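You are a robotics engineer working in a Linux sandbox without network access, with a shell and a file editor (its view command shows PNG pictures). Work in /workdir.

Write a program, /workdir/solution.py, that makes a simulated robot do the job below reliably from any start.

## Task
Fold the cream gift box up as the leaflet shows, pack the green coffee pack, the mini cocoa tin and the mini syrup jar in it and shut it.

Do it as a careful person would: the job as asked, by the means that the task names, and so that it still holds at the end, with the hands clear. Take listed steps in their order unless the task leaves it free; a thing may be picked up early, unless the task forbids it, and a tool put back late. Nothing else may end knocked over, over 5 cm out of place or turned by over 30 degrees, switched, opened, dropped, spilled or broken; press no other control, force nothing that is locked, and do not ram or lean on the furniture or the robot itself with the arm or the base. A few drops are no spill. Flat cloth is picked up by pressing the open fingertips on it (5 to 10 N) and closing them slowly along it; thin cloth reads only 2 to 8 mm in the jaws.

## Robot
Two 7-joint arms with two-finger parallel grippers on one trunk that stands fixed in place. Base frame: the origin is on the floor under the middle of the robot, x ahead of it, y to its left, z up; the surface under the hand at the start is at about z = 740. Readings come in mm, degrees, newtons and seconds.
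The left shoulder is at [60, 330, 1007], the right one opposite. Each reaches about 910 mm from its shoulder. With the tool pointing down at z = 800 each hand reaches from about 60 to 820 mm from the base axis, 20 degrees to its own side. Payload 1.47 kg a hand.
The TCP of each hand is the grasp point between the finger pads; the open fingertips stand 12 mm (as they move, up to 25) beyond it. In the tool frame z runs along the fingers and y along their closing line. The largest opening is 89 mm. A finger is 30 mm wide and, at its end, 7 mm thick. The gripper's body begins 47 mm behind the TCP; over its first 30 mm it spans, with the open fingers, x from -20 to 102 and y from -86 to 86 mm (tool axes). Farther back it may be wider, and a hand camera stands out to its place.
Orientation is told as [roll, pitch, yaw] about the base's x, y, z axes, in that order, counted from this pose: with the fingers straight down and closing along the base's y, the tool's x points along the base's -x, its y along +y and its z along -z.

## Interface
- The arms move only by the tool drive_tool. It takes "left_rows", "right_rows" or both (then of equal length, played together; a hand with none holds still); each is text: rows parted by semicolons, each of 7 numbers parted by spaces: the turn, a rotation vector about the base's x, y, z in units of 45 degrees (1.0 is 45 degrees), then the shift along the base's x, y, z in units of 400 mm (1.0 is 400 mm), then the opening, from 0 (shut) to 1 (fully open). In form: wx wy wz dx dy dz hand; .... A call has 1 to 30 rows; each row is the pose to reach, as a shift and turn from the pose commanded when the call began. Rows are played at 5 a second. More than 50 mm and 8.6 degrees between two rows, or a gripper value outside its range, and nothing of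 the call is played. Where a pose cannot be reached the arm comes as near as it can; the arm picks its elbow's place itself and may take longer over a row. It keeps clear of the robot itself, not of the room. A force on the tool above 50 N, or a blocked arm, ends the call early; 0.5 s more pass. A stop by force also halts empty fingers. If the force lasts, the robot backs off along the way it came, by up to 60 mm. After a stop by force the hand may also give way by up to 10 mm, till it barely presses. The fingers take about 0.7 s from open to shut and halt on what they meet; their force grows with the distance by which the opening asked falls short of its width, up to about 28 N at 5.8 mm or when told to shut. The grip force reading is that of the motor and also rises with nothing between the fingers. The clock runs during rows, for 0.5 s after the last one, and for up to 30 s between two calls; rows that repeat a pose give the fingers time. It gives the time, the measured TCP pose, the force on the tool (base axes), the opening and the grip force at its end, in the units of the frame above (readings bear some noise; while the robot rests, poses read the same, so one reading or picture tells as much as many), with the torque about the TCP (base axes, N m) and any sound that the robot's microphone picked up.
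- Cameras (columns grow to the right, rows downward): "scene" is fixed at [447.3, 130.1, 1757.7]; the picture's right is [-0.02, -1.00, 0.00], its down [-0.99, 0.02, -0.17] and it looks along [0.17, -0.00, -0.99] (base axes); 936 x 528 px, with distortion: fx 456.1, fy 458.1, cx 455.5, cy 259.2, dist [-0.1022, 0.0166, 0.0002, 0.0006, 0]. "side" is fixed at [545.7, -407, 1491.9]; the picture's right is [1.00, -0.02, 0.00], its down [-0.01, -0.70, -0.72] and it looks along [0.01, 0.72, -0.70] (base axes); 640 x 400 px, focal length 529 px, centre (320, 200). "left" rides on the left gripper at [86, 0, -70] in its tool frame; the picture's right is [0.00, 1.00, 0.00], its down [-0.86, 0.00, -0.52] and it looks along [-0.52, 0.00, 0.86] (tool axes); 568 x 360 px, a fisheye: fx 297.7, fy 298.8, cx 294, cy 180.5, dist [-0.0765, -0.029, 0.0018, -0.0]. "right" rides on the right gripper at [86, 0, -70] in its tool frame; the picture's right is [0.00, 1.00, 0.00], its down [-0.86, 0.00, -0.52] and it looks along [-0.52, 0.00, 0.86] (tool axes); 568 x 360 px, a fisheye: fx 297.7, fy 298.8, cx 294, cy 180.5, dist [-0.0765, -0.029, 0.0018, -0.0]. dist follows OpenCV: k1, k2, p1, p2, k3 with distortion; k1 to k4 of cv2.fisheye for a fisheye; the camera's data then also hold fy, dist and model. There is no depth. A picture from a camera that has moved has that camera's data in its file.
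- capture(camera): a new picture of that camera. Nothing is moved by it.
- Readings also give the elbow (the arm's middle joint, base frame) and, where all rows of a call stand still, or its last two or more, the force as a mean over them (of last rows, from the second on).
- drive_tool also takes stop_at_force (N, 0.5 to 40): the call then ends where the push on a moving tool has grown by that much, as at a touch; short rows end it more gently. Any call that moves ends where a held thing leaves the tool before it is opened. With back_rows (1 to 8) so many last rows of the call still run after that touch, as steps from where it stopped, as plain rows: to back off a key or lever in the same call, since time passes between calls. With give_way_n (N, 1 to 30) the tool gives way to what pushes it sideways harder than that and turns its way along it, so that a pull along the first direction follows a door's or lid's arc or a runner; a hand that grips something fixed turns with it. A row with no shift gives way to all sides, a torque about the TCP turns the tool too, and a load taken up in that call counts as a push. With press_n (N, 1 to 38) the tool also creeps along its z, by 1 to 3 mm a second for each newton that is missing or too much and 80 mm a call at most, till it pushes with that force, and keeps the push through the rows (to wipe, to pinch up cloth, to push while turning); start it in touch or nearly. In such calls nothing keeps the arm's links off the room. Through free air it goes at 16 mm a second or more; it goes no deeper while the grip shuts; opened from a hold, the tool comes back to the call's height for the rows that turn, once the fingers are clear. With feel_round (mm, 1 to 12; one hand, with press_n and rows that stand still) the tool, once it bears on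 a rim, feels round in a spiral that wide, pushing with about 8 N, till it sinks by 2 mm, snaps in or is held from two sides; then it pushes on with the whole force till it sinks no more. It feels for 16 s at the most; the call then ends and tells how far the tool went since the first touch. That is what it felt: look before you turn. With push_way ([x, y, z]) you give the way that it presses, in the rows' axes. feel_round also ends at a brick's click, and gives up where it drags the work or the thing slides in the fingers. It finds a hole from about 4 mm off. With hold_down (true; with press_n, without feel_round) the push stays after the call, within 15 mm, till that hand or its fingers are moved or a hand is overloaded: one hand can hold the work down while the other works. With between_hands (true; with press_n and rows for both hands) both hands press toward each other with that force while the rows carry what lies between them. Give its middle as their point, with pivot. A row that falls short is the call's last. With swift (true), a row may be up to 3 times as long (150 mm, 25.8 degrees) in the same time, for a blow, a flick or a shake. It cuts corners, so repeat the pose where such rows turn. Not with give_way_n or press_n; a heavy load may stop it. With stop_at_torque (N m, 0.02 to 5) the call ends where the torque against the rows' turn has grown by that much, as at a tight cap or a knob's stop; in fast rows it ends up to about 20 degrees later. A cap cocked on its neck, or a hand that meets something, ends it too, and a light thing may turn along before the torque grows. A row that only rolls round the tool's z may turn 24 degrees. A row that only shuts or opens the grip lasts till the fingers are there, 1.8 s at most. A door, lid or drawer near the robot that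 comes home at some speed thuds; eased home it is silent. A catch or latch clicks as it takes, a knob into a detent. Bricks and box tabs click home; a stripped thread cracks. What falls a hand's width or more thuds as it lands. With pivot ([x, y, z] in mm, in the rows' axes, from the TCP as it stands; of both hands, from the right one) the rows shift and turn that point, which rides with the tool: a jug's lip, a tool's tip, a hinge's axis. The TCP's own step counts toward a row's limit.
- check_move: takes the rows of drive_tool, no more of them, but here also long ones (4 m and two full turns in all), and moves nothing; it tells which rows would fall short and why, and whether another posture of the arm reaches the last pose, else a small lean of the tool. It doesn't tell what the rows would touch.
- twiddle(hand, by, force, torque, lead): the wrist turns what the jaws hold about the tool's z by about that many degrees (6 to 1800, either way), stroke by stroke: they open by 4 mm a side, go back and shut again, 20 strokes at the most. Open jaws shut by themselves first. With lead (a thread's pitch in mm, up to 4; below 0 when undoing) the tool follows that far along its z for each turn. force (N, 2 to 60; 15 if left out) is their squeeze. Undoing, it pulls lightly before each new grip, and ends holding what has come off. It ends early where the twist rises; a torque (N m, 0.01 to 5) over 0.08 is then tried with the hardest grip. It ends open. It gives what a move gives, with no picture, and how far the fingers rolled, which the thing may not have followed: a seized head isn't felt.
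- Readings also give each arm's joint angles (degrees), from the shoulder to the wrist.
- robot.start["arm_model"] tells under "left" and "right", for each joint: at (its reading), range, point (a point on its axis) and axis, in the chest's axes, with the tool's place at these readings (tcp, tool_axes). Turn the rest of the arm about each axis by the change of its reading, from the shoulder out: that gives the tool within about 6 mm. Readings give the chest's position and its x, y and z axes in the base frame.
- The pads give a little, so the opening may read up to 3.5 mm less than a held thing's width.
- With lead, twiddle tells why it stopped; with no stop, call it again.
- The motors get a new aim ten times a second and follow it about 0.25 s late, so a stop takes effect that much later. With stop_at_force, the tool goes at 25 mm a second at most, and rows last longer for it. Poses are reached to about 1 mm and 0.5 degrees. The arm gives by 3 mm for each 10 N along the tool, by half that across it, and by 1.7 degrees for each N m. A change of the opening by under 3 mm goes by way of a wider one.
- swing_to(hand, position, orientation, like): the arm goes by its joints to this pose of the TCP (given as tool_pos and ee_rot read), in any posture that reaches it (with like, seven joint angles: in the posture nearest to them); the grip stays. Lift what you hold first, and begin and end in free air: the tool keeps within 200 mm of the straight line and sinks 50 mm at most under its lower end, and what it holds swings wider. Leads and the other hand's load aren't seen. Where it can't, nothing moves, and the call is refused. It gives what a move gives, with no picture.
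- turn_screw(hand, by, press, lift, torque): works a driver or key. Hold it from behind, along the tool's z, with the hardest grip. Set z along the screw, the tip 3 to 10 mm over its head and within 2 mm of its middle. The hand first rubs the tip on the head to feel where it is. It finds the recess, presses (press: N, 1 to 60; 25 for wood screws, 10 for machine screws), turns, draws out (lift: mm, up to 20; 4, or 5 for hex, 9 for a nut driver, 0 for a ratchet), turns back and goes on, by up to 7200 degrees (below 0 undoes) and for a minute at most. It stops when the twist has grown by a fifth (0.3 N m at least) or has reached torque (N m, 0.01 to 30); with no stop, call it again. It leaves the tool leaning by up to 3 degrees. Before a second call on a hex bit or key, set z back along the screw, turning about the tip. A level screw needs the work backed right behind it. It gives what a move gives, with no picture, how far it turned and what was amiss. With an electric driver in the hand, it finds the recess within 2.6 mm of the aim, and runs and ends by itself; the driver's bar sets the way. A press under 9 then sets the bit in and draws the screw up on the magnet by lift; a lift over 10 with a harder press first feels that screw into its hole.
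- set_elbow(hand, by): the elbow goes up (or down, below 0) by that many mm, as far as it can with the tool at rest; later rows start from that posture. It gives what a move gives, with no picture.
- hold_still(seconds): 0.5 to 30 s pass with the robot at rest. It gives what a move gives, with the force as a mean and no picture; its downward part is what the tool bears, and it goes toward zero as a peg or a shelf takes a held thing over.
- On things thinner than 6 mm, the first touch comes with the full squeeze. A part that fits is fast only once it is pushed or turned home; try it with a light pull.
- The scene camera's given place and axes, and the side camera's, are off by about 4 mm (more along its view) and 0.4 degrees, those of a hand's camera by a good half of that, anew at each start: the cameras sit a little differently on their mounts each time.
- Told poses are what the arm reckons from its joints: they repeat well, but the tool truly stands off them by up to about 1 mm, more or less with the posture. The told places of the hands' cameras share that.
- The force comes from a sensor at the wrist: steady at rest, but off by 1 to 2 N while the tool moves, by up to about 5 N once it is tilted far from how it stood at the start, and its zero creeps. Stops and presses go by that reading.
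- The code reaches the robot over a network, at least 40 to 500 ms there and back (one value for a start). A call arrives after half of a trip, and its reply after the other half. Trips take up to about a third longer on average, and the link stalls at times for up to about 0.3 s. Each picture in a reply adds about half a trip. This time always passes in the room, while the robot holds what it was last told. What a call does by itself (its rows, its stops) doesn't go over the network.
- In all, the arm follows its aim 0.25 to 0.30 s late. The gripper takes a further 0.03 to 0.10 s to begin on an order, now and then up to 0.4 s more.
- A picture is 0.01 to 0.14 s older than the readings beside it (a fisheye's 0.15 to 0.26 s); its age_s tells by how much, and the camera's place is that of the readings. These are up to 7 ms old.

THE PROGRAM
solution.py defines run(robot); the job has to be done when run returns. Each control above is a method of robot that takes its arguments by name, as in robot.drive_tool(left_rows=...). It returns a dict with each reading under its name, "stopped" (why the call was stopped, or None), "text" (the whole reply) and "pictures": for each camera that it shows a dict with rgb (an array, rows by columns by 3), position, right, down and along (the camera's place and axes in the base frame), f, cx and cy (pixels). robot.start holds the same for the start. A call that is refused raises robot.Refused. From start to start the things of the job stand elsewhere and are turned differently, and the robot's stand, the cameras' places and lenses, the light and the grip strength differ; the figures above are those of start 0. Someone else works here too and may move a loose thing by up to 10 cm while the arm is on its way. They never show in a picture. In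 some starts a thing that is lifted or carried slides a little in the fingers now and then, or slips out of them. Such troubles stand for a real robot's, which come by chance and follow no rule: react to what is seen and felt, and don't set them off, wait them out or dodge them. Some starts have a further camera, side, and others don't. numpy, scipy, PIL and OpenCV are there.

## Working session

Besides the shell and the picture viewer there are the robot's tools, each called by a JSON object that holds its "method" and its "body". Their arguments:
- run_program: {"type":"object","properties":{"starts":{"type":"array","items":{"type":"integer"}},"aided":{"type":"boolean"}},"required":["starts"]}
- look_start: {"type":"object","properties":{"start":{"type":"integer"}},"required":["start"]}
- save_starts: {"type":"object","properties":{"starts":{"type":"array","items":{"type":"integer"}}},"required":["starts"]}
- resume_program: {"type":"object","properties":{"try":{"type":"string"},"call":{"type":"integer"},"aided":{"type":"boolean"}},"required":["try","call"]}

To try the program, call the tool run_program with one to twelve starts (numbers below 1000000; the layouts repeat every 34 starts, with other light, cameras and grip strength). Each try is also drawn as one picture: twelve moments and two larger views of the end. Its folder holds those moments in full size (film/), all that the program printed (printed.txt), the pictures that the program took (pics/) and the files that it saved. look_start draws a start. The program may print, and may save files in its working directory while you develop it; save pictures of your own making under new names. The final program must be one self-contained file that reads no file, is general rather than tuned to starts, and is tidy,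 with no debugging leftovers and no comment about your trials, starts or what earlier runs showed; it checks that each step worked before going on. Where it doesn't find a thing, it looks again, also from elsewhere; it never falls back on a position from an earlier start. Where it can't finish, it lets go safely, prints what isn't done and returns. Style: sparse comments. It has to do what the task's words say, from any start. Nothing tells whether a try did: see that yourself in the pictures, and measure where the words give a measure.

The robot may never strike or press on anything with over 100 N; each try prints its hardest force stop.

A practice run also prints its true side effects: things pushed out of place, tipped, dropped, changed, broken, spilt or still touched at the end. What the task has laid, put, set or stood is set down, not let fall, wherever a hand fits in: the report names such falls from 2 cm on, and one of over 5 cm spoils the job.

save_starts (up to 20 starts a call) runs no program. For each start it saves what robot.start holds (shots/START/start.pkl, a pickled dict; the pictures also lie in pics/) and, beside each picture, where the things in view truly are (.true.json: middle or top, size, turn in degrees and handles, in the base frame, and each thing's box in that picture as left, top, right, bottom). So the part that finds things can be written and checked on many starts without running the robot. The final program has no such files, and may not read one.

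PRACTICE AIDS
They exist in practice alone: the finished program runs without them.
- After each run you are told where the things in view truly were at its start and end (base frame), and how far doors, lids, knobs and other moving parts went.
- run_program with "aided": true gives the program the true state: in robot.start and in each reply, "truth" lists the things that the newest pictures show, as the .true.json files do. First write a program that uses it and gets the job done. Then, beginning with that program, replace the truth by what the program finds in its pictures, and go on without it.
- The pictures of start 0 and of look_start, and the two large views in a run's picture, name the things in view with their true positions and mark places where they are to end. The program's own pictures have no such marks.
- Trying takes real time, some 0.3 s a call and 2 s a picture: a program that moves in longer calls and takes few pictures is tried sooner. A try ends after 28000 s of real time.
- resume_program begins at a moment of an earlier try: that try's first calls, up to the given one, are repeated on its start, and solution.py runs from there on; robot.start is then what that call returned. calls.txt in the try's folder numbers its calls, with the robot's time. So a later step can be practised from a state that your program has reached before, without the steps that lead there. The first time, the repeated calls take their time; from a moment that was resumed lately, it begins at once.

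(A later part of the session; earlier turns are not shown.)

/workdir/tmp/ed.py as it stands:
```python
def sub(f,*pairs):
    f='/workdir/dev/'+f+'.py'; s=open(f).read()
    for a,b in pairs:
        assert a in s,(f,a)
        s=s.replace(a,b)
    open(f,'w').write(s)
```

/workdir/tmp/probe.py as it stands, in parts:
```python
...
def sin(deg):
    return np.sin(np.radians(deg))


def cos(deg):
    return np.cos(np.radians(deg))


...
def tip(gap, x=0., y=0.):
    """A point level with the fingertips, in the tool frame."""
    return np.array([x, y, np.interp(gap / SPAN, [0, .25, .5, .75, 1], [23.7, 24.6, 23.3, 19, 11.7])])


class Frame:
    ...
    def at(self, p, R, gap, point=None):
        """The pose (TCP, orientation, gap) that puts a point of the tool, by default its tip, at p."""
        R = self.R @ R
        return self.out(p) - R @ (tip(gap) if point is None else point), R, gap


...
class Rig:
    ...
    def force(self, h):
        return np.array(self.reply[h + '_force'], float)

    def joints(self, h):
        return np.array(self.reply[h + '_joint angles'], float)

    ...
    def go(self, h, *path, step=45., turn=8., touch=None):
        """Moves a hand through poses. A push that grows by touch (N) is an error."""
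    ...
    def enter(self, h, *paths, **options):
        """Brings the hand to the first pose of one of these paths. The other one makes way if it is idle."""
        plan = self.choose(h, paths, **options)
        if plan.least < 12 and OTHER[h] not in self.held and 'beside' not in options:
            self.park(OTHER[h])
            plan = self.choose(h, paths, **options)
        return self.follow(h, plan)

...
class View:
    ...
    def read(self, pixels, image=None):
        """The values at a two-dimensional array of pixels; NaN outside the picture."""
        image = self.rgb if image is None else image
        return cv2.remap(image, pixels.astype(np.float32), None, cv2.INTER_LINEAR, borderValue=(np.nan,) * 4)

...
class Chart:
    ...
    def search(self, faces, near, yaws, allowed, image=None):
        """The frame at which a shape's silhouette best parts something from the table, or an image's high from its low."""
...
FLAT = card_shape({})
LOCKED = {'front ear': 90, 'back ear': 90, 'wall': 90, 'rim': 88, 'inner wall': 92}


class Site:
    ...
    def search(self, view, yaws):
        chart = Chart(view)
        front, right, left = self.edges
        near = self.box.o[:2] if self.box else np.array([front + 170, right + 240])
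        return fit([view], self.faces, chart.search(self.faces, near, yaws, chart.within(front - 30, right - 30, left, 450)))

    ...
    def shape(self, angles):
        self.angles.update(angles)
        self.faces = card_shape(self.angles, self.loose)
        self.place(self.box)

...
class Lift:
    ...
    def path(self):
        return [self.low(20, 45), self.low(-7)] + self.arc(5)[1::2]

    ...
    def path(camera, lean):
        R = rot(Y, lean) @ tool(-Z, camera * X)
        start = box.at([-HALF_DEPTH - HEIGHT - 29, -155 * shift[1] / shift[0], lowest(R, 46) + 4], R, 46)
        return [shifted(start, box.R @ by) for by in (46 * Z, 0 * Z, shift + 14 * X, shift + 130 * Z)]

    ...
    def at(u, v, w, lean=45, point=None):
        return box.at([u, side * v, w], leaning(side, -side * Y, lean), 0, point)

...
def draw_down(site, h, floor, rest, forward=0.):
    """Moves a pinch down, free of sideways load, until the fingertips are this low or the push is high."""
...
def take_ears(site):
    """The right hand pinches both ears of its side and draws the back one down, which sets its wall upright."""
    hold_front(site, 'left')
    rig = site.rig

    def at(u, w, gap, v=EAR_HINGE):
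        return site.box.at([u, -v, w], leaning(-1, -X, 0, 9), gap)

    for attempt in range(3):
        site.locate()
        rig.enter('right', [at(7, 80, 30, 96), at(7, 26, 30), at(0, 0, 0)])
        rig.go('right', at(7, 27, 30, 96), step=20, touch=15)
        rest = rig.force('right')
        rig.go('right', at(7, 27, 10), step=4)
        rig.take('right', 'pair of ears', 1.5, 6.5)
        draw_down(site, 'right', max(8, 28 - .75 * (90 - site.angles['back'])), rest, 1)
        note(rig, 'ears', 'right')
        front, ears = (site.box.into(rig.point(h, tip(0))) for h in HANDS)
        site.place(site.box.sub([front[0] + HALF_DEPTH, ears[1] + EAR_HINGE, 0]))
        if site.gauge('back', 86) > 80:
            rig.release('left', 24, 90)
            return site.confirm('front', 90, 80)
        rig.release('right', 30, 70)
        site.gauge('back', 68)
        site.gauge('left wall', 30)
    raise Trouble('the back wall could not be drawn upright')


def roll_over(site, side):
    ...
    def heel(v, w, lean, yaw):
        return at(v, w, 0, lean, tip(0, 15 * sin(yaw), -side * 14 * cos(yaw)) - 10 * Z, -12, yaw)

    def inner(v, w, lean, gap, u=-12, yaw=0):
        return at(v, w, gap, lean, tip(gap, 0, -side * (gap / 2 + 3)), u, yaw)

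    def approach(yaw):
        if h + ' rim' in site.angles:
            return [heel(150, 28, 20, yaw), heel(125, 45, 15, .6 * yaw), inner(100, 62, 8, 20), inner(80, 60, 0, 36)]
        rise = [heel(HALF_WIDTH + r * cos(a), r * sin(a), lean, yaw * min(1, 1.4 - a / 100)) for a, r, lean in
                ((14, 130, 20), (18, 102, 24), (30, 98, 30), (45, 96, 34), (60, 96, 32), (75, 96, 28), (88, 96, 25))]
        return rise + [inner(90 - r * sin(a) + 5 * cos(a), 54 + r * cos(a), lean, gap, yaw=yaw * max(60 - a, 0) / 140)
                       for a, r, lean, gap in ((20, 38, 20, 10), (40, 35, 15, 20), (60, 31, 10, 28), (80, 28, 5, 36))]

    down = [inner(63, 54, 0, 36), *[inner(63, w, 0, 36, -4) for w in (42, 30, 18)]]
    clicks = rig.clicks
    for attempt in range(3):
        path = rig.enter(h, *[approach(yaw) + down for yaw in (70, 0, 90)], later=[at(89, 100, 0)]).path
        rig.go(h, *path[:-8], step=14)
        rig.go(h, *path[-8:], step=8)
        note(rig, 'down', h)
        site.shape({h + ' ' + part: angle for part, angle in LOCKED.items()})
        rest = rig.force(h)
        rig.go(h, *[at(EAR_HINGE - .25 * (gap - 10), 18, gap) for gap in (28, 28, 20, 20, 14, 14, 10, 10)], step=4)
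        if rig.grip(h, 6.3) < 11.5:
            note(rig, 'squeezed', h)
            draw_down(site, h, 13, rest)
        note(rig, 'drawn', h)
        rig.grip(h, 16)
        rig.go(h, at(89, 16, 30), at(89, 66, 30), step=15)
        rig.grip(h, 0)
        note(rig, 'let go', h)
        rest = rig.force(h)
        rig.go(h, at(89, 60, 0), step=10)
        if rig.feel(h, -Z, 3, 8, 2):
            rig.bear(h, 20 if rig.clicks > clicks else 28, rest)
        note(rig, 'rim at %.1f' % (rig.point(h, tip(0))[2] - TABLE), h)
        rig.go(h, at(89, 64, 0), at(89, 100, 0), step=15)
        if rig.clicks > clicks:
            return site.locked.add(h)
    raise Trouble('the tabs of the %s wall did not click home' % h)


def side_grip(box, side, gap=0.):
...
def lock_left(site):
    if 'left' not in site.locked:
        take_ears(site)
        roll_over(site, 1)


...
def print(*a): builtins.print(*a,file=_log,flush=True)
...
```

```bash
cd /workdir && cat dev/packing.py dev/closing.py; cat tmp/probe.py; ls runs | tail -30
```

```text
def grasp(frame, item, lean, width):
    """The left hand astride an item that stands at a frame, leaning to that frame's -x. One that fell may lie on its side."""
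    height = 18 if item.dropped else item.size[2] - 14
    return frame.at([0, 0, height], leaning(1, -X, 0, lean), min(width + 20, SPAN))


def slot_of(site, item):
    return site.box.sub([*item.slot, 0])


def carry_path(site, pick, put):
    """Low, and round the open lid."""
    up, over = shifted(pick, CARRY * Z), shifted(put, CARRY * Z)
    u, v, _ = site.box.into(up[0])
    if u < 25 and v < 200:
        return [up, up, over]
    gate = site.box.out([np.clip(400 - site.box.o[0], -25, 25), 250, 0])
    gate[2] = up[0][2]
    first, second = (np.linalg.norm(gate - pose[0]) for pose in (up, over))
    return [up, (gate, *between(up, over, first / (first + second))[1:]), over]


def grasps(site, item, turns, leans):
    """The ways to take an item (heading, lean, width) that keep fingers and camera off its neighbours, roomiest first."""
    found = []
    for turn, lean in itertools.product(turns, leans):
        heading = wrap(turn + (site.box.yaw if item.round else item.frame.yaw))
        width = item.size[0] if turn % 180 else item.size[1]
        points = [(x, y * (width / 2 + 20), 0) for x in (-22, 0, 15) for y in (-1, 1)]
        points += [(x, y, 0) for x in (-100, -130) for y in (-22, 22)] * (lean > 20)
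        frame = Frame.flat(*item.frame.o[:2], heading)
        knuckles = frame.out([(-50 * sin(lean), y * (width / 2 + 55), 0) for y in (-1, 1)])
        descent = [shifted(grasp(frame, item, lean, width), up * Z) for up in np.linspace(0, HOVER, 11)]
        room = min(site.clearance(frame.out(points), item).min(), site.rig.wall - knuckles[:, 1].max(), site.hand_room(descent) - 4)
        if room > 0:
            found.append((min(room, 12) - .3 * lean - .03 * abs(wrap(heading - site.box.yaw - 30)), heading, lean, width))
    return [way[1:] for way in sorted(found, reverse=True)]


def free_spot(site, item):
    """A clear place beside the box, within easy reach."""
    spots = [site.box.out([x, y, 0]) for x in range(-40, 161, 20) for y in range(220, 341, 20)]
    return max((spot for spot in spots if spot[0] > site.edges[0] + 50),
               key=lambda spot: min(site.clearance(spot, item), 95) - .1 * np.linalg.norm(spot - site.box.out([0, 260, 0])))


def plan_pick(site, item):
    """A grasp and a plan that take an item to its slot, or else to a spot where it is easier to take."""
    options = []
    for direct in (True, False):
        turns = range(0, 360, 30) if item.round else range(0, 360, 180 if direct else 90)
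        ways, paths = grasps(site, item, turns, (16, 26) if direct else (5, 16, 28, 40))[:8], []
        spots = [None if direct else Frame.flat(*free_spot(site, item)[:2], 0 if width == item.size[1] else 80) for _, _, width in ways]
        for (heading, lean, width), spot in zip(ways, spots):
            pick = grasp(Frame.flat(*item.frame.o[:2], heading), item, lean, width)
            put = grasp(spot or slot_of(site, item), item, lean, width)
            carry = carry_path(site, pick, put) if direct else [shifted(pose, CARRY * Z) for pose in (pick, put)]
            paths.append([shifted(pick, HOVER * Z), pick, *carry, put])
        if paths:
            plan = site.rig.choose('left', paths, enough=12)
            options.append((min(plan.least, 12) + 4 * direct, plan, ways[plan.number], spots[plan.number]))
            if plan.least > 8:
                break
    return max((option for option in options if option[1].least >= 2), key=lambda option: option[0], default=[0])[1:]


def way_out(site, item):
    """The shift that takes an item on the table into the open, or one in the box toward its slot."""
    start = item.frame.o
    if site.from_box(start) < 0:
        return (slot_of(site, item) if item.round else site.box).o - start
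    goal = free_spot(site, item)

    def worth(shift):
        points = start + np.outer([.5, 1], shift)
        room = np.min([site.clearance(points, item), site.from_box(points), points[:, 0] - site.edges[0]])
        return min(room, 70) - .3 * np.linalg.norm(points[1] - goal)

    return max((70 * rot(Z, angle) @ X for angle in range(0, 360, 15)), key=worth)


def drag(site, item):
    """Drags an item that there is no room to grasp, with the shut fingertips on its top."""
    rig, start, shift = site.rig, item.frame.o, way_out(site, item)
    paths = []
    for lean, heading, camera in [(8, 0, -X), *itertools.product((25, 40, 55), (10, 35, 70, -35, -70), (X, -Y))]:
        R = rot(Z, site.box.yaw + heading) @ leaning(1, camera, 0, lean)
        top = WORLD.at(start - .06 * shift + item.size[2] * Z, R, 0, tip(0, -15 * camera[0] * (lean > 20)))
        paths.append([shifted(top, by) for by in (65 * Z, 0, shift, shift + 80 * Z)])
    rooms = [min(site.hand_room(path), 2) for path in paths]
    rig.enter('left', *[path for path, room in zip(paths, rooms) if room > max(rooms) - 2], enough=12)
    if rig.feel('left', -Z, 3, 70, 1.5):
        note(rig, 'on top at %.0f' % (rig.point('left', tip(0))[2] - TABLE), 'left')
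        rig.move('left', shift, step=6)
        note(rig, 'dragged', 'left')
        item.frame = Frame(start + shift, item.frame.R)
    rig.move('left', 80 * Z)
    rig.park('left')
    site.locate()


def deliver(site, item, pick, spot, lean, width):
    """Carries an item to a spot on the table, or else to its slot, lowers it until it bears and lets go."""
    rig = site.rig
    if spot:
        rig.go('left', shifted(pick, CARRY * Z, 0), step=25)
        item.frame = spot.sub([0, 0, 0], rot(Z, 90 * (width != item.size[1])))
    else:
        path = carry_path(site, pick, grasp(slot_of(site, item), item, lean, width))
        rig.go('left', *[shifted(pose, 0, 0) for pose in path[:2]], step=25)
        site.locate()
        item.frame = slot_of(site, item)
    put = grasp(spot or item.frame.sub(CARD * Z), item, lean, width)
    rig.go('left', shifted(put, CARRY * Z, 0), step=25)
    rig.go('left', shifted(put, 22 * Z, 0), step=12, touch=8)
    if rig.feel('left', -Z, 2.5, 32, 2) is None:
        raise Trouble('the %s met no floor' % item.name)
    note(rig, 'down at %.1f' % (rig.cmd['left'][0] - put[0])[2], 'left')
    rig.release('left', rig.gap('left') + 7.5, 90)


def pack(site, item):
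    rig = site.rig
    set_straight(site)
    for attempt in range(8):
        site.find(item)
        slot = slot_of(site, item)
        if np.linalg.norm(item.frame.o - slot.o) < 7 and (item.round or abs(sin(item.frame.yaw - slot.yaw)) < .15):
            break
        choice = not (item.round and site.from_box(item.frame.o) < 0) and plan_pick(site, item)
        if not choice:
            drag(site, item)
            continue
        plan, (heading, lean, width), spot = choice
        rig.follow('left', plan)
        before = item.frame
        if site.from_box(before.o) > 0 and not site.spot(item, site.look('left')):
            rig.park('left')
            continue
        turn = 0 if item.round else wrap(2 * (item.frame.yaw - before.yaw)) / 2
        pick = grasp(Frame.flat(*item.frame.o[:2], heading + turn), item, lean, width)
        room = rig.rehearse('left', rig.joints('left'), [rig.cmd['left'], pick, *plan.path[2:]])[0]
        if np.linalg.norm(item.frame.o - before.o) > 12 or abs(turn) > 12 or room < min(plan.least - 1, 4):
            continue
        rig.go('left', shifted(pick, 50 * Z), step=25)
        rig.go('left', pick, step=12, touch=8)
        rig.take('left', item.name, (min(item.size) if item.dropped else width) - 5, width + 4)
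        try:
            deliver(site, item, pick, spot, lean, width)
        except Trouble:
            item.dropped = True
            raise
        if not spot:
            break
    else:
        raise Trouble('the %s could not be put in its place' % item.name)
    item.packed = True


def lid_frame(box, opening, back=85):
    """x from the hinge along the lid, z out of its inner face."""
    return box.sub([HALF_DEPTH + HEIGHT * cos(back), 0, CARD / 2 + HEIGHT * sin(back)], rot(Y, opening - 180))


def tuck_frame(box, angle):
    return lid_frame(box, 95).sub([LID, 0, 0], rot(Y, -angle))


def bend_tuck(site):
    """Bends the tuck flap just so far that its spring will hold the lid shut."""
    set_straight(site)
    hold_side(site, 1)
    rig, box = site.rig, site.box

    def at(angle, gap, y=-58):
        return tuck_frame(box, angle).at([24, y, 0], tool(Y, -X), gap)

    start = site.angles.get('tuck', 0)
    rig.enter('right', [at(start, 36, -150), at(start, 36), at(60, 0), at(114, 0)])
    rig.go('right', at(start, 36), step=20, touch=10)
    rig.take('right', 'tuck flap', 1.2, 5)
    rig.go('right', *[at(a, 0) for a in (15, 30, 45, 60, 75, 90, 102, 114, 100, 85, 70, 58) if a > start])
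    site.shape({'tuck': 58})
    rig.release('right', 30, 95)
    rig.release('left', 24, 50)


def fold_wing(site, side):
    """Folds a wing flat onto the lid, so that it springs back to square. The other hand holds the lid by its tuck."""
    set_straight(site)
    rig, h, other = site.rig, HAND[side], HAND[-side]
    lid = lid_frame(site.box, 95)

    def at(angle):
        along, normal = cos(angle) * side * Y + sin(angle) * Z, cos(angle) * Z - sin(angle) * side * Y
        yaw = np.interp(angle, [0, 90, 170], [-15, 0, 25])
        R = tool(-side * Y - np.tan(np.radians(yaw)) * Z - .2 * X, X)
        return lid.at([58, side * WING_HINGE, 0] + 31 * along - (stand_off(R, normal) + CARD / 2) * normal, R, 0)

    sweep = [at(a) for a in (-25, *range(0, 161, 20), 170, 180)]
    holds = [tuck_frame(site.box, 58).at([9, side * v, 0], tool(-X, -side * Y), 32) for v in (40, 0, -40)]
    rig.go(other, rig.enter(other, *[[backed(hold, 60), hold] for hold in holds]).path[1], step=25, touch=10)
    rig.take(other, 'tuck flap', 1.2, 5)
    rig.move(other, -3 * Z)
    rig.enter(h, [backed(sweep[0], 50)] + sweep)
    rig.go(h, *sweep, step=10, turn=5)
    note(rig, 'wing', h)
    rig.go(h, *sweep[-2:3:-1], step=20)
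    rig.go(h, backed(rig.cmd[h], 60), step=25)
    rig.release(other, 24, 60)
    rig.park(other)
    site.look_from(site.box.out([0, 50 * side, 0]), [-X, rot(Z, -35) @ -X], 280)
    site.confirm(h + ' wing', 92, 45)


def lid_path(box, camera, start, back):
    """Poses that take the corner of lid and tuck, swing it down, lead the tuck in and press the lid shut."""
    def slant(opening):
        return np.clip(40, 65 - opening, 97 - opening)

    def at(opening, x, z, gap, finger):
        R = tool([-cos(slant(opening)), 0, sin(slant(opening))], camera)
        lid = lid_frame(box, opening, np.interp(start - opening, [8, 25], [back, 92]))
        return lid.at([x, 10, z], R, gap, tip(gap, 0, finger * np.sign(R[2, 1]) * gap / 2))

    def corner(opening, bend, wide=0.):
        gap = (27 * sin(bend) + CARD) / cos(slant(opening)) + wide
        return at(opening, LID + 27 * cos(bend) + CARD / 2, 27 * sin(bend), gap, 1)

    take = [backed(corner(start, 56, 16), 55), corner(start, 56, 16), corner(start, 75, 10), corner(start - 2, 90, 4)]
    swing = [corner(opening, np.interp(opening, [45, 80], [120, 100])) for opening in (85, 75, 65, 55, 45) if opening < start - 5]
    lead = [corner(36, 122), corner(29, 122), corner(23, 118), corner(19, 108)]
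    return take + swing + lead + [at(opening, LID - 26, -CARD / 2, 60, -1) for opening in (17, 8, -1)]


def backstop(box, back, yaw):
    """The way of the shut left hand to the back wall."""
    R = rot(Z, yaw) @ leaning(1, X, 60, -15)
    stop = box.at([HALF_DEPTH + 33 * cos(back) + 1.6 + stand_off(R, -X), 22, 33], R, 0)
    return [shifted(stop, box.R @ by) for by in ([25, 50, 50], [12, 0, 0], [0, 0, 0])]


def gauge_lid(site):
    """Finds the lid's angle from the whole outline of the box, seen from its right side."""
    site.rig.park('right')
    site.shape({'back': 91, 'lid': 88})
    sides = [site.box.R @ rot(Z, angle) @ -Y for angle in (0, -15, 15, -35)]
    view, _ = site.look_from(site.box.out([0, -110, 0]), sides, 230)
    site.locate()
    options = [{'lid': lid, 'tuck': 92 if lid > 62 else 56} for lid in (88, *range(78, -1, -6))]
    shares = [fit([view], card_shape({**site.angles, **option}), site.box, 6)[1] for option in options]
    site.shape(options[np.argmax(shares) if max(shares) > shares[0] + .05 else 0])
    note(site.rig, 'lid angle %d %s' % (site.angles['lid'], np.array(shares[:8]) * 100))
    return site.angles['lid']


def shut_lid(site):
    """The right hand takes the corner of lid and tuck between its fingers; the left one backs the box."""
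    set_straight(site, HANDS)
    rig, box, back = site.rig, site.box, site.angles['back']
    start = 180 - back - site.angles.get('lid', 0)
    paths = [lid_path(box, camera, start, back) for camera in (-Y, Y)]
    if start < 27:
        paths = [[backed(path[-3], 50)] + path[-3:] for path in paths]
    plan = rig.enter('right', *paths)
    way = rig.enter('left', *[backstop(box, back, yaw) for yaw in (-25, -10, 0)], beside=plan).path
    rig.go('left', *way[1:], step=20)
    rest = rig.force('right')[2]
    rig.go('right', *plan.path[:-6], step=9, turn=4)
    for pose in plan.path[-6:]:
        rig.go('right', pose, step=6, turn=4)
        note(rig, 'lid', 'right')
        if rig.force('right')[2] - rest > 12:
            break
    rig.grip('right', 66)
    rig.go('right', backed(rig.cmd['right'], 60), step=12)
    rig.go('left', *way[1::-1], step=20)
    if gauge_lid(site) < 82:
        raise Trouble('the lid did not stay shut')
import functools
import heapq
import itertools
import re

import cv2
import numpy as np
from scipy import ndimage, optimize
from scipy.spatial.transform import Rotation

X, Y, Z = np.eye(3)
DOWN = np.diag([-1., 1., -1.])
HANDS = ('left', 'right')
SIDE = {'left': 1, 'right': -1}
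HAND = {1: 'left', -1: 'right'}
OTHER = {'left': 'right', 'right': 'left'}
TABLE = 740.
SPAN = 88.7
AMPLE = 24.
CARRY, HOVER = 68., 100.
MAST = np.array([-105., 0.])


class Trouble(Exception):
    pass


def unit(v):
    v = np.asarray(v, float)
    return v / np.linalg.norm(v)


def rot(axis, deg):
    return Rotation.from_rotvec(unit(axis) * np.radians(deg)).as_matrix()


def rotvec(R):
    return Rotation.from_matrix(R).as_rotvec()


def wrap(deg):
    return (deg + 180) % 360 - 180


def sin(deg):
    return np.sin(np.radians(deg))


def cos(deg):
    return np.cos(np.radians(deg))


def tool(fingers, camera):
    """Tool orientation from the way the fingers point and the side the camera is on."""
    z = unit(fingers)
    x = unit(camera - z * (camera @ z))
    return np.stack([x, np.cross(z, x), z], 1)


def tip(gap, x=0., y=0.):
    """A point level with the fingertips, in the tool frame."""
    return np.array([x, y, np.interp(gap / SPAN, [0, .25, .5, .75, 1], [23.7, 24.6, 23.3, 19, 11.7])])


class Frame:
    def __init__(self, o, R):
        self.o, self.R = np.asarray(o, float), R

    @staticmethod
    def flat(x, y, yaw):
< truncated lines 352-1939 >
...t(a, 0) for a in (15, 30, 45, 60, 75, 90, 102, 114, 100, 85, 70, 58) if a > start])
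    site.shape({'tuck': 58})
    rig.release('right', 30, 95)
    rig.release('left', 24, 50)


def fold_wing(site, side):
    """Folds a wing flat onto the lid, so that it springs back to square. The other hand holds the lid by its tuck."""
    set_straight(site)
    rig, h, other = site.rig, HAND[side], HAND[-side]
    lid = lid_frame(site.box, 95)

    def at(angle):
        along, normal = cos(angle) * side * Y + sin(angle) * Z, cos(angle) * Z - sin(angle) * side * Y
        yaw = np.interp(angle, [0, 90, 170], [-15, 0, 25])
        R = tool(-side * Y - np.tan(np.radians(yaw)) * Z - .2 * X, X)
        return lid.at([58, side * WING_HINGE, 0] + 31 * along - (stand_off(R, normal) + CARD / 2) * normal, R, 0)

    sweep = [at(a) for a in (-25, *range(0, 161, 20), 170, 180)]
    holds = [tuck_frame(site.box, 58).at([9, side * v, 0], tool(-X, -side * Y), 32) for v in (40, 0, -40)]
    rig.go(other, rig.enter(other, *[[backed(hold, 60), hold] for hold in holds]).path[1], step=25, touch=10)
    rig.take(other, 'tuck flap', 1.2, 5)
    rig.move(other, -3 * Z)
    rig.enter(h, [backed(sweep[0], 50)] + sweep)
    rig.go(h, *sweep, step=10, turn=5)
    note(rig, 'wing', h)
    rig.go(h, *sweep[-2:3:-1], step=20)
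    rig.go(h, backed(rig.cmd[h], 60), step=25)
    rig.release(other, 24, 60)
    rig.park(other)
    site.look_from(site.box.out([0, 50 * side, 0]), [-X, rot(Z, -35) @ -X], 280)
    site.confirm(h + ' wing', 92, 45)


def lid_path(box, camera, start, back):
    """Poses that take the corner of lid and tuck, swing it down, lead the tuck in and press the lid shut."""
    def slant(opening):
        return np.clip(40, 65 - opening, 97 - opening)

    def at(opening, x, z, gap, finger):
        R = tool([-cos(slant(opening)), 0, sin(slant(opening))], camera)
        lid = lid_frame(box, opening, np.interp(start - opening, [8, 25], [back, 92]))
        return lid.at([x, 10, z], R, gap, tip(gap, 0, finger * np.sign(R[2, 1]) * gap / 2))

    def corner(opening, bend, wide=0.):
        gap = (27 * sin(bend) + CARD) / cos(slant(opening)) + wide
        return at(opening, LID + 27 * cos(bend) + CARD / 2, 27 * sin(bend), gap, 1)

    take = [backed(corner(start, 56, 16), 55), corner(start, 56, 16), corner(start, 75, 10), corner(start - 2, 90, 4)]
    swing = [corner(opening, np.interp(opening, [45, 80], [120, 100])) for opening in (85, 75, 65, 55, 45) if opening < start - 5]
    lead = [corner(36, 122), corner(29, 122), corner(23, 118), corner(19, 108)]
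    return take + swing + lead + [at(opening, LID - 26, -CARD / 2, 60, -1) for opening in (17, 8, -1)]


def backstop(box, back, yaw):
    """The way of the shut left hand to the back wall."""
    R = rot(Z, yaw) @ leaning(1, X, 60, -15)
    stop = box.at([HALF_DEPTH + 33 * cos(back) + 1.6 + stand_off(R, -X), 22, 33], R, 0)
    return [shifted(stop, box.R @ by) for by in ([25, 50, 50], [12, 0, 0], [0, 0, 0])]


def gauge_lid(site):
    """Finds the lid's angle from the whole outline of the box, seen from its right side."""
    site.rig.park('right')
    site.shape({'back': 91, 'lid': 88})
    sides = [site.box.R @ rot(Z, angle) @ -Y for angle in (0, -15, 15, -35)]
    view, _ = site.look_from(site.box.out([0, -110, 0]), sides, 230)
    site.locate()
    options = [{'lid': lid, 'tuck': 92 if lid > 62 else 56} for lid in (88, *range(78, -1, -6))]
    shares = [fit([view], card_shape({**site.angles, **option}), site.box, 6)[1] for option in options]
    site.shape(options[np.argmax(shares) if max(shares) > shares[0] + .05 else 0])
    note(site.rig, 'lid angle %d %s' % (site.angles['lid'], np.array(shares[:8]) * 100))
    return site.angles['lid']


def shut_lid(site):
    """The right hand takes the corner of lid and tuck between its fingers; the left one backs the box."""
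    set_straight(site, HANDS)
    rig, box, back = site.rig, site.box, site.angles['back']
    start = 180 - back - site.angles.get('lid', 0)
    paths = [lid_path(box, camera, start, back) for camera in (-Y, Y)]
    if start < 27:
        paths = [[backed(path[-3], 50)] + path[-3:] for path in paths]
    plan = rig.enter('right', *paths)
    way = rig.enter('left', *[backstop(box, back, yaw) for yaw in (-25, -10, 0)], beside=plan).path
    rig.go('left', *way[1:], step=20)
    rest = rig.force('right')[2]
    rig.go('right', *plan.path[:-6], step=9, turn=4)
    for pose in plan.path[-6:]:
        rig.go('right', pose, step=6, turn=4)
        note(rig, 'lid', 'right')
        if rig.force('right')[2] - rest > 12:
            break
    rig.grip('right', 66)
    rig.go('right', backed(rig.cmd['right'], 60), step=12)
    rig.go('left', *way[1::-1], step=20)
    if gauge_lid(site) < 82:
        raise Trouble('the lid did not stay shut')


def steps_for(site):
    return [('find the box', site.survey),
            ('raise the front wall', lambda: raise_front(site)),
            ('raise the back wall', lambda: raise_back(site)),
            ('turn in the left ears', lambda: fold_side(site, 1)),
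            ('turn in the right ears', lambda: fold_side(site, -1)),
            ('lock the left wall', lambda: lock_left(site)),
            ('lock the right wall', lambda: lock_right(site)),
            *[('pack the ' + item.name, lambda item=item: pack(site, item)) for item in site.items],
            ('bend the tuck flap', lambda: bend_tuck(site)),
            ('fold the right wing', lambda: fold_wing(site, -1)),
            ('fold the left wing', lambda: fold_wing(site, 1)),
            ('shut the lid', lambda: shut_lid(site))]


def stand_back(site):
    """Sets down any load, lets go and takes both hands away."""
    rig = site.rig
    for h in HANDS:
        try:
            if h in rig.held and rig.gap(h) > 20:
                rig.feel(h, -Z, 2, 90, 3)
            if h in rig.held:
                rig.release(h, min(rig.gap(h) + 18, SPAN), 70)
            elif rig.cmd[h][0][2] < TABLE + 150:
                rig.go(h, backed(rig.cmd[h], 70), step=15)
        except (Trouble, rig.robot.Refused) as trouble:
            print('While letting go:', trouble)
    try:
        rig.park(*HANDS)
    except (Trouble, rig.robot.Refused) as trouble:
        print('While moving away:', trouble)


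def work(site):
    steps = steps_for(site)
    for number, (name, step) in enumerate(steps):
        for attempt in range(4):
            try:
                note(site.rig, '== ' + name)
                step()
                break
            except Exception as trouble:
                print('Trouble in the step "%s": %s' % (name, trouble))
                stand_back(site)
        else:
            print('Not done:', ', '.join(name for name, _ in steps[number:]))
            return
    stand_back(site)
    print('The box is folded, packed and shut.')


def run(robot):
    work(Site(Rig(robot)))


# ---- dev shim ----
import builtins, json, time
np.set_printoptions(precision=1,suppress=True,linewidth=200)
_log=open('log.txt','w')
_jl=open('joints.txt','w')
def print(*a): builtins.print(*a,file=_log,flush=True)
MODEL={'left': {'at': [-66.89, -62.67, 31.98, 135.38, 28.77, 101.67, 135.32], 'range': [[-175.0, 175.0], [-116.0, 118.0], [-175.0, 175.0], [-3.0, 181.0], [-175.0, 175.0], [-95.0, 178.0], [-175.0, 175.0]], 'point': [[60.0, 330.0, 0.0], [60.0, 330.0, 0.0], [-42.2, 90.6, 134.5], [-8.6, 98.5, 174.1], [246.7, 297.7, 310.0], [246.7, 297.7, 310.0], [301.0, 350.9, 213.0]], 'axis': [[0.0, 0.0, -1.0], [-0.9198, 0.3925, 0.0], [0.3487, 0.8171, -0.4592], [-0.6847, 0.5566, 0.4705], [-0.6977, -0.6872, -0.2025], [-0.7016, 0.7126, -0.001], [-0.0009, 0.0006, 1.0]], 'slides': [False, False, False, False, False, False, False], 'tcp': [301.1, 350.8, 63.2], 'tool_axes': [[-1.0, 0.0021, -0.0009], [0.0021, 1.0, -0.0006], [0.0009, -0.0006, -1.0]]}, 'right': {'at': [36.18, 12.6, 6.88, 90.8, -1.54, 76.71, -136.75], 'range': [[-175.0, 175.0], [-116.0, 118.0], [-175.0, 175.0], [-3.0, 181.0], [-175.0, 175.0], [-95.0, 178.0], [-175.0, 175.0]], 'point': [[60.0, -330.0, 0.0], [60.0, -330.0, 0.0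], [111.6, -292.3, 285.9], [148.9, -257.2, 274.6], [406.1, -18.1, 271.1], [406.1, -18.1, 271.1], [461.5, 34.0, 174.1]], 'axis': [[0.0, 0.0, 1.0], [-0.5903, 0.8072, 0.0], [0.1761, 0.1288, 0.9759], [-0.6804, 0.7323, 0.0261], [0.7088, 0.6668, -0.2302], [-0.6852, 0.7284, -0.0001], [-0.0001, -0.0003, -1.0]], 'slides': [False, False, False, False, False, False, False], 'tcp': [461.4, 33.9, 24.3], 'tool_axes': [[-1.0, -0.0001, 0.0001], [-0.0001, 1.0, -0.0003], [-0.0001, -0.0003, -1.0]]}}
TRUTH={}; FRESH={}
class Spy:
    def __init__(s,robot):
        s.r=robot; s.start=dict(robot.start); s.start.setdefault('arm_model',MODEL); s.Refused=robot.Refused; s.n=0; s.t=s.start.get('t',0); s.note(s.start)
    def note(s,r):
        s.t=r.get('t',s.t)
        if 'left_joint angles' in r: _jl.write(json.dumps([s.n]+[r[h+k] for h in HANDS for k in('_joint angles','_tool_pos','_ee_rot','_elbow','_force','_finger_gap')])+'\n'); _jl.flush()
        if r.get('truth'):
            FRESH.clear()
            for t in r['truth']: k=t['name'].replace('cream gift box ',''); TRUTH[k]=FRESH[k]=t
        odd={k:v for k,v in r.items() if k not in('text','truth','pictures','t','stopped','arm_model','taken','age_s') and not k.startswith(('head pan','left_','right_','chest','stops so far','stopped')) and 'joints allow' not in k}
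        if odd or r.get('stopped'): print('   ! call',s.n,(r.get('stopped') or '')[:90],str(odd)[:200])
    def __getattr__(s,name):
        def f(**kw):
            s.n+=1; r=getattr(s.r,name)(**kw); s.note(r)
            if name=='swing_to': print('   swing',kw['hand'],np.array(kw['like']).round(),np.array(r[kw['hand']+'_joint angles']).round(),r['t'])
            return r
        return f
PIV={'front wall':(-51.4,0),'back wall':(51.4,0),'left outer wall':(0,93.2),'right outer wall':(0,-93.2),'cream gift box':(0,0)}
def truebox():
    t=TRUTH['cream gift box']; P=[];Q=[]
    for k,uv in PIV.items():
        if k in FRESH: P.append(uv); Q.append(FRESH[k].get('pivot',FRESH[k]['centre'])[:2])
    yaw=t['yaw']+90
    if len(P)<3: return Frame.flat(*t['centre'][:2],yaw)
    P=np.array(P,float);Q=np.array(Q,float); p=P-P.mean(0); q=Q-Q.mean(0)
    y2=np.degrees(np.arctan2((p[:,0]*q[:,1]-p[:,1]*q[:,0]).sum(),(p*q).sum())); yaw=yaw+np.clip(wrap(y2-yaw),-.5,.5)*.7
    return Frame.flat(*(Q.mean(0)-rot(Z,yaw)[:2,:2]@P.mean(0)),yaw)
SHORT={'front wall':'F','back wall':'B','lid':'lid','tuck flap':'tuck'}
for s_,S_ in(('left','L'),('right','R')): SHORT.update({s_+' front ear':S_+'fe',s_+' back ear':S_+'be',s_+' outer wall':S_+'o',s_+' wall top':S_+'t',s_+' inner wall':S_+'i',s_+' lid wing':S_+'w'})
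def st(rig,tag,h=None,B=None):
    t=TRUTH.get('cream gift box')
    s='%s c%d t%.0f '%(tag,rig.robot.n,rig.robot.t)
    if h: s+='F%s gap%.1f/%.1f '%(rig.force(h) if B is None else B.R.T@rig.force(h),rig.gap(h),rig.reply.get(h+'_finger_force',0))
    if t: s+=' '.join('%s%s%.0f'%(v,'=' if k in FRESH else '~',TRUTH[k]['now']) for k,v in SHORT.items() if k in TRUTH and abs(TRUTH[k]['now'])>1.5)+' box%s %.0f t%s'%([int(c) for c in t['centre']],wrap(t['yaw']+90),t['tilt'])
    print(s)
def snap(rig,c,name):
    p=rig.robot.capture(camera=c)['pictures'][c]; cv2.imwrite(name+'.png',p['rgb'][...,::-1]); json.dump({k:(v.tolist() if hasattr(v,'tolist') else v) for k,v in p.items() if k!='rgb'},open(name+'.json','w')); return p

def note(rig,tag,h=None): st(rig,tag+(' '+h[0].upper() if h else ''),h)

import pickle, base64
def _fr(f): return f and (f.o.tolist(),f.R.tolist())
def save_state(site,name):
    r=site.rig
    pickle.dump(dict(step=name,n=r.robot.n,box=_fr(site.box),edges=site.edges,wall=r.wall,leaflet=_fr(r.leaflet),mounts={k:v.tolist() for k,v in site.mounts.items()},
        home=_fr(site.home),angles=site.angles,loose=site.loose,locked=site.locked,items=[(_fr(i.frame),i.packed) for i in site.items],held=r.held,cmd={h:(c[0].tolist(),c[1].tolist(),float(c[2])) for h,c in r.cmd.items()},truth=TRUTH),open('state_%d.pkl'%r.robot.n,'wb'))
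def load_state(robot,text):
    d=pickle.loads(base64.b64decode(text)); TRUTH.update(d['truth']); spy=Spy(robot); spy.n=d['n']; site=Site(Rig(spy)); r=site.rig
    fr=lambda f: f and Frame(f[0],np.array(f[1]))
    site.box,site.edges,r.wall,r.leaflet,site.angles,site.loose,r.held=fr(d['box']),d['edges'],d['wall'],fr(d['leaflet']),d['angles'],d['loose'],d['held']
    for k,v in d['mounts'].items(): site.mounts[k][:]=v
    for i,(f,p) in zip(site.items,d['items']): i.frame,i.packed=fr(f),p
    r.cmd={h:(np.array(c[0]),np.array(c[1]),c[2]) for h,c in d['cmd'].items()}
    site.locked=d.get('locked',set()); site.shape({}); site.home=fr(d.get('home')) or site.box
    return site,d['step']
_steps_for=steps_for
FIRST=LAST=None
def steps_for(site):
    steps=_steps_for(site); names=[n for n,_ in steps]
    steps=steps[names.index(FIRST) if FIRST else 0:names.index(LAST)+1 if LAST else None]
    def wrapped(name,step):
        def f():
            if hasattr(site.rig.robot,'n'): save_state(site,name)
            step()
            if name==LAST: save_state(site,(names+[''])[names.index(name)+1]); raise Done
        return f
    return [(n,wrapped(n,s)) for n,s in steps]
class Done(BaseException): pass
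VERB=False
_go=Rig.go
def _vgo(rig,h,*a,**k):
    _go(rig,h,*a,**k)
    if VERB:
        B=truebox() if TRUTH else WORLD
        st(rig,'   . %s %s'%(h[0].upper(),B.into(rig.point(h,tip(rig.gap(h))))),h)
DROPS={}
def _dgo(rig,h,*path,step=45.,turn=8.,touch=None):
    what=rig.held.get('left',[None])[0]
    if DROPS.get(what) and h=='left':
        B=truebox(); rows=dense([rig.cmd['left'],*path],step,turn); ys=[B.into(r[0])[1] for r in [rig.cmd['left']]+rows]; y=DROPS[what][0]
        if ys[0]>y>=ys[-1]:
            DROPS[what].pop(0); k=next(i for i,v in enumerate(ys[1:]) if v<=y); at=between(([rig.cmd['left']]+rows)[k],rows[k],(ys[k]-y)/(ys[k]-ys[k+1]))
            _vgo(rig,h,*rows[:k],at,step=step,turn=turn); g=rig.gap('left'); held=rig.held.pop('left'); rig.grip('left',g+10); rig.move('left',60*Z); rig.grip('left',0); print('DROPPED',what,y)
            raise Trouble('the %s slipped out of the fingers' % what)
    return _vgo(rig,h,*path,step=step,turn=turn,touch=touch)
Rig.go=_dgo
def run(robot):
    spy=Spy(robot); rig=Rig(spy)
    for c in ('scene','left','right'): snap(rig,c,'s_'+c)
    st(rig,'now')
    B=truebox(); print('box',B.o,B.yaw)
    for h in HANDS:
        p,R=rig.pose(h); print(h,B.into(rig.point(h,tip(rig.gap(h)))),rig.gap(h),rig.force(h),rig.joints(h),np.degrees(rotvec(B.R.T@R@DOWN.T)))
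085_start218
085_start219
085_start220
085_start221
085_start222
085_start223
086_start218
087_start20
087_start201
087_start202
087_start205
087_start218
087_start314
088_start224
088_start225
088_start226
088_start227
088_start228
088_start229
088_start230
088_start231
088_start232
088_start233
088_start239
088_start252
089_start224
090_start224
091_start224
092_start224
093_start224
```

```bash
cd /workdir && cp tmp/final_v3.py solution.py && cp -r dev dev_v3 && tail -8 tmp/probe.py > tmp/probe_tail.txt && rm tmp/probe.py; for d in runs/0[6-9]*; do f=$d/log.txt; [ -f $f ] || continue; grep -q '^ears R' $f || continue; a=$(grep -B12 -m1 '^ears R' $f | grep -o ' B[=~][0-9]*' | tail -2 | tr -d '\n'); g=$(grep '^gauge back' $f | awk '{print $3}' | tr '\n' ' '); dn=$(grep -m1 '^down L' $f | grep -o ' L[oti][=~][0-9]*' | tr -d '\n'); n=$(grep -c '^down L' $f); m=$(grep -c '^down R' $f); echo "$(basename $d) $a | g $g| $dn | $n $m"; done | tail -62
```

```text
063_start44  B~62 B~62 | g 87 |  Lo=89 Lt=97 Li=57 | 1 1
064_start12  B~63 B~63 | g 68 96 |  Lo=89 Lt=94 Li=62 | 1 1
064_start13  B~62 B~62 | g 66 87 |  Lo=89 Lt=97 Li=56 | 1 1
064_start22  B~62 B~62 | g 67 87 |  Lo=89 Lt=97 Li=55 | 1 1
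064_start6  B~61 B~61 | g 64 87 |  Lo=89 Lt=97 Li=55 | 1 1
065_start102  B~62 B~62 | g 66 85 |  Lo=88 Lt=94 Li=58 | 1 1
065_start107  B~62 B~62 | g 66 86 |  Lo=89 Lt=95 Li=57 | 1 1
065_start109  B~64 B~64 | g 67 87 |  Lo=89 Lt=98 Li=55 | 1 1
065_start113  B~62 B~62 | g 65 78 69 78 69 78 69 78 69 81 |  Lo=89 Lt=98 Li=61 | 1 1
065_start122  B~62 B~62 | g 66 85 |  Lo=89 Lt=96 Li=56 | 1 1
065_start123  B~62 B~62 | g 68 87 |  Lo=89 Lt=97 Li=54 | 1 1
065_start133  B~63 B~63 | g 68 88 |  Lo=89 Lt=93 Li=59 | 1 1
065_start134  B~61 B~61 | g 66 87 |  Lo=89 Lt=97 Li=55 | 1 1
068_start105  B~63 B~63 | g 69 86 |  Lo=89 Lt=96 Li=54 | 1 1
068_start116  B~62 B~62 | g 66 87 |  Lo=88 Lt=97 Li=53 | 1 1
068_start117  B~61 B~61 | g 66 84 |  Lo=88 Lt=94 Li=58 | 1 1
068_start118  B~62 B~62 | g 68 84 |  Lo=90 Lt=90 Li=62 | 1 1
068_start119  B~62 B~62 | g 68 84 |  Lo=88 Lt=91 Li=61 | 1 1
068_start125  B~61 B~61 | g 66 84 |  Lo=88 Lt=96 Li=55 | 1 1
068_start128  B~62 B~62 | g 69 84 |  Lo=88 Lt=95 Li=56 | 1 1
068_start131  B~61 | g 65 84 |  Lo=89 Lt=97 Li=54 | 1 1
072_start310  B~63 B~63 | g 68 87 |  Lo=89 Lt=96 Li=55 | 1 1
072_start324  B~62 B~62 | g 66 84 |  Lo=88 Lt=93 Li=58 | 1 1
072_start325  B~62 B~62 | g 67 87 |  Lo=89 Lt=98 Li=53 | 1 1
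072_start329  B~63 B~63 | g 68 87 |  Lo=88 Lt=95 Li=57 | 1 1
072_start330  B~62 B~62 | g 68 84 |  Lo=88 Lt=90 Li=62 | 1 1
072_start331  B~63 B~63 | g 69 84 |  Lo=88 Lt=94 Li=57 | 1 1
072_start333  B~63 B~63 | g 69 87 |  Lo=89 Lt=98 Li=53 | 1 1
072_start334  B~62 B~62 | g 69 84 |  Lo=89 Lt=90 Li=63 | 1 1
072_start336  B~62 B~62 | g 69 84 |  Lo=88 Lt=94 Li=59 | 1 1
072_start339  B~62 B~62 | g 67 84 |  Lo=88 Lt=96 Li=56 | 1 1
072_start342  B~62 B~62 | g 68 84 |  Lo=88 Lt=94 Li=57 | 1 1
072_start350  B~62 B~62 | g 68 85 |  Lo=88 Lt=97 Li=53 | 1 1
074_start307  B~61 B~61 | g 66 84 |  Lo=88 Lt=91 Li=59 | 1 1
074_start314  B~63 B~63 | g 69 84 |  Lo=89 Lt=96 Li=55 | 1 1
074_start315  B~63 B~63 | g 67 84 |  Lo=88 Lt=96 Li=54 | 1 1
074_start325  B~62 B~62 | g 67 86 |  Lo=89 Lt=97 Li=55 | 1 1
074_start329  B~63 B~63 | g 68 84 |  Lo=88 Lt=95 Li=55 | 1 1
093_start224  B~62 B~62 | g 67 84 |  Lo=88 Lt=95 Li=56 | 1 0
```

```bash
cd /workdir && python3 - <<'P'
import glob,re,json,os
for d in sorted(glob.glob('runs/0[6-9]*')):
    f=d+'/log.txt'
    if not os.path.exists(f) or not os.path.exists(d+'/joints.txt'): continue
    L=open(f).read().splitlines()
    k=[i for i,l in enumerate(L) if l.startswith('ears R')]
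    if not k or d<'runs/068': continue
    l=L[k[0]]; c=int(re.search(r' c(\d+)',l).group(1))
    J={}
    for s in open(d+'/joints.txt'):
        j=json.loads(s); J[j[0]]=j
    if c not in J: continue
    rows=[J[n] for n in range(c-10,c+1) if n in J]
    zs=[round(r[8][2]-740-23.4,1) for r in rows]; fs=[round(r[11][2]) for r in rows]
    dn=next((x for x in L[k[0]:] if x.startswith('down L')),'')
    print(d[5:],'min z',min(zs),'end',zs[-1],'maxF',max(fs),' '.join(re.findall(r' (B[=~]\d+|Lt[=~]\d+|F[=~]\d+)',dn)))
P
```

```text
068_start105 min z 9.4 end 9.8 maxF 31 F~91 B~85 Lt=96
068_start116 min z 8.6 end 8.7 maxF 24 F~90 B~85 Lt=97
068_start117 min z 8.6 end 8.9 maxF 25 F~91 B~84 Lt=94
068_start118 min z 8.6 end 8.7 maxF 17 F~91 B~83 Lt=90
068_start119 min z 10.0 end 10.1 maxF 24 F~91 B~83 Lt=91
068_start125 min z 8.5 end 8.9 maxF 29 F~91 B~85 Lt=96
068_start128 min z 9.6 end 10.0 maxF 31 F~91 B~84 Lt=95
068_start131 min z 7.6 end 8.1 maxF 30 F~91 B~85 Lt=97
072_start310 min z 8.8 end 9.3 maxF 26 F~91 B~85 Lt=96
072_start324 min z 8.7 end 8.9 maxF 21 F~91 B~84 Lt=93
072_start325 min z 8.5 end 8.8 maxF 30 F~91 B~86 Lt=98
072_start329 min z 8.4 end 8.6 maxF 20 F~91 B~85 Lt=95
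072_start330 min z 9.9 end 10.2 maxF 30 F~91 B~83 Lt=90
072_start331 min z 9.1 end 9.3 maxF 21 F~91 B~84 Lt=94
072_start333 min z 8.7 end 8.8 maxF 23 F~91 B~86 Lt=98
072_start334 min z 9.9 end 10.1 maxF 23 F~91 B~83 Lt=90
072_start336 min z 9.4 end 9.8 maxF 28 F~91 B~84 Lt=94
072_start339 min z 8.8 end 8.8 maxF 24 F~91 B~85 Lt=96
072_start342 min z 9.2 end 9.9 maxF 32 F~91 B~84 Lt=94
072_start350 min z 9.2 end 9.3 maxF 24 F~91 B~85 Lt=97
074_start307 min z 8.0 end 8.2 maxF 25 F~91 B~83 Lt=91
074_start314 min z 9.0 end 9.5 maxF 32 F~91 B~85 Lt=96
074_start315 min z 9.3 end 9.3 maxF 26 F~91 B~85 Lt=96
074_start325 min z 8.7 end 8.9 maxF 30 F~91 B~85 Lt=97
074_start329 min z 8.4 end 8.5 maxF 20 F~91 B~84 Lt=95
093_start224 min z 7.2 end 7.3 maxF 22 F~90 B~85 Lt=95
```

```bash
cd /workdir && cat runs/088_start252/printed.txt | cut -c1-300 | head; ls runs/093_start224/*.pkl; grep -n '^==' runs/093_start224/log.txt | cut -c1-60; cat tmp/ed.py; python3 - <<'P'
import sys
sys.path.insert(0,'tmp')
from ed import sub
sub('site',("LOCKED = {'front ear': 90, 'back ear': 90, 'wall': 90, 'rim': 88, 'inner wall': 92}\n",
 "LOCKED = {'front ear': 90, 'back ear': 90, 'wall': 90, 'rim': 88, 'inner wall': 92}\nSPRUNG = {'wall': 51, 'rim': 37, 'inner wall': 65}\n"))
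sub('folding',
("""        rig.go('right', at(7, 27, 30, 96), step=20, touch=15)
        rest = rig.force('right')
        rig.go('right', at(7, 27, 10), step=4)
""","""        rig.go('right', at(7, 28.5, 30, 96), step=20, touch=15)
        rest = rig.force('right')
        rig.go('right', at(7, 28.5, 10), step=4)
"""),
("draw_down(site, 'right', max(8, 28 - .75 * (90 - site.angles['back'])), rest, 1)","draw_down(site, 'right', 9, rest, 1)"),
("""    def approach(yaw):
        if h + ' rim' in site.angles:
            return [heel(150, 28, 20, yaw), heel(125, 45, 15, .6 * yaw), inner(100, 62, 8, 20), inner(80, 60, 0, 36)]
        rise =""","""    def outer(v, w, lean, gap, u=-12):
        return at(v, w, gap, lean, tip(gap, 0, side * gap / 2), u)

    def from_flat(yaw):
        rise ="""),
("""        return rise + [inner(90 - r * sin(a) + 5 * cos(a), 54 + r * cos(a), lean, gap, yaw=yaw * max(60 - a, 0) / 140)
                       for a, r, lean, gap in ((20, 38, 20, 10), (40, 35, 15, 20), (60, 31, 10, 28), (80, 28, 5, 36))]

    down = [inner(63, 54, 0, 36), *[inner(63, w, 0, 36, -4) for w in (42, 30, 18)]]
    clicks = rig.clicks
    for attempt in range(3):
        path = rig.enter(h, *[approach(yaw) + down for yaw in (70, 0, 90)], later=[at(89, 100, 0)]).path
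""","""        over = [inner(90 - r * sin(a) + 5 * cos(a), 54 + r * cos(a), lean, gap, yaw=yaw * max(60 - a, 0) / 140)
                for a, r, lean, gap in ((20, 38, 20, 10), (40, 35, 15, 20), (60, 31, 10, 28), (80, 28, 5, 36))]
        return rise + over + [inner(63, 54, 0, 36), *[inner(63, w, 0, 36, -4) for w in (42, 30, 18)]]

    def from_sprung(lean):
        gap = 26 / sin(lean)
        rise = [outer(v, w, lean, gap) for v, w in ((190, 85), (158, 24), (130, 26), (116, 32), (106, 38), (96, 40))]
        return rise + [outer(96, 38, 10, 40), outer(97, 30, 0, 31, -4), outer(97, 18, 0, 31, -4)]

    clicks = rig.clicks
    for attempt in range(2):
        paths = map(from_sprung, (28, 22)) if h + ' rim' in site.angles else map(from_flat, (70, 0, 90))
        path = rig.enter(h, *paths, later=[at(89, 100, 0)]).path
"""),
("""        site.shape({h + ' ' + part: angle for part, angle in LOCKED.items()})
        rest""","""        site.loose.add(h + ' wall')
        site.shape({h + ' ' + part: angle for part, angle in SPRUNG.items()})
        rest"""),
("""        if rig.clicks > clicks:
            return site.locked.add(h)
""","""        if rig.clicks > clicks:
            site.loose.discard(h + ' wall')
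            site.shape({h + ' ' + part: angle for part, angle in LOCKED.items()})
            return site.locked.add(h)
"""),
("""    if 'left' not in site.locked:
        take_ears(site)
""","""    if 'left' not in site.locked:
        site.shape({'back': min(site.angles['back'], 68)})
        take_ears(site)
"""))
P
```

```text
Trouble in the step "raise the front wall": a move was stopped: stopped in row 2 (right hand): the arm was blocked; the commanded pose is now the measured one
The box is folded, packed and shut.
runs/093_start224/state_0.pkl
runs/093_start224/state_10.pkl
runs/093_start224/state_138.pkl
runs/093_start224/state_153.pkl
runs/093_start224/state_177.pkl
runs/093_start224/state_220.pkl
runs/093_start224/state_47.pkl
runs/093_start224/state_95.pkl
1:== find the box c0 t0  box[489, 233, 741] 20 t0
20:== raise the front wall c10 t28  box[489, 233, 741] 20 t0
36:== raise the front wall c47 t90 F=20 box[501, 237, 742] 2
56:== raise the back wall c95 t169 F=59 box[501, 237, 742] 2
74:== turn in the left ears c138 t240 F=90 B=67 Lbe~-5 box[4
81:== turn in the right ears c153 t273 F=90 B=61 Lfe=83 Lbe~
92:== lock the left wall c177 t330 F=88 B=62 Lfe=81 Lbe=78 L
def sub(f,*pairs):
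    f='/workdir/dev/'+f+'.py'; s=open(f).read()
    for a,b in pairs:
        assert a in s,(f,a)
        s=s.replace(a,b)
    open(f,'w').write(s)
```

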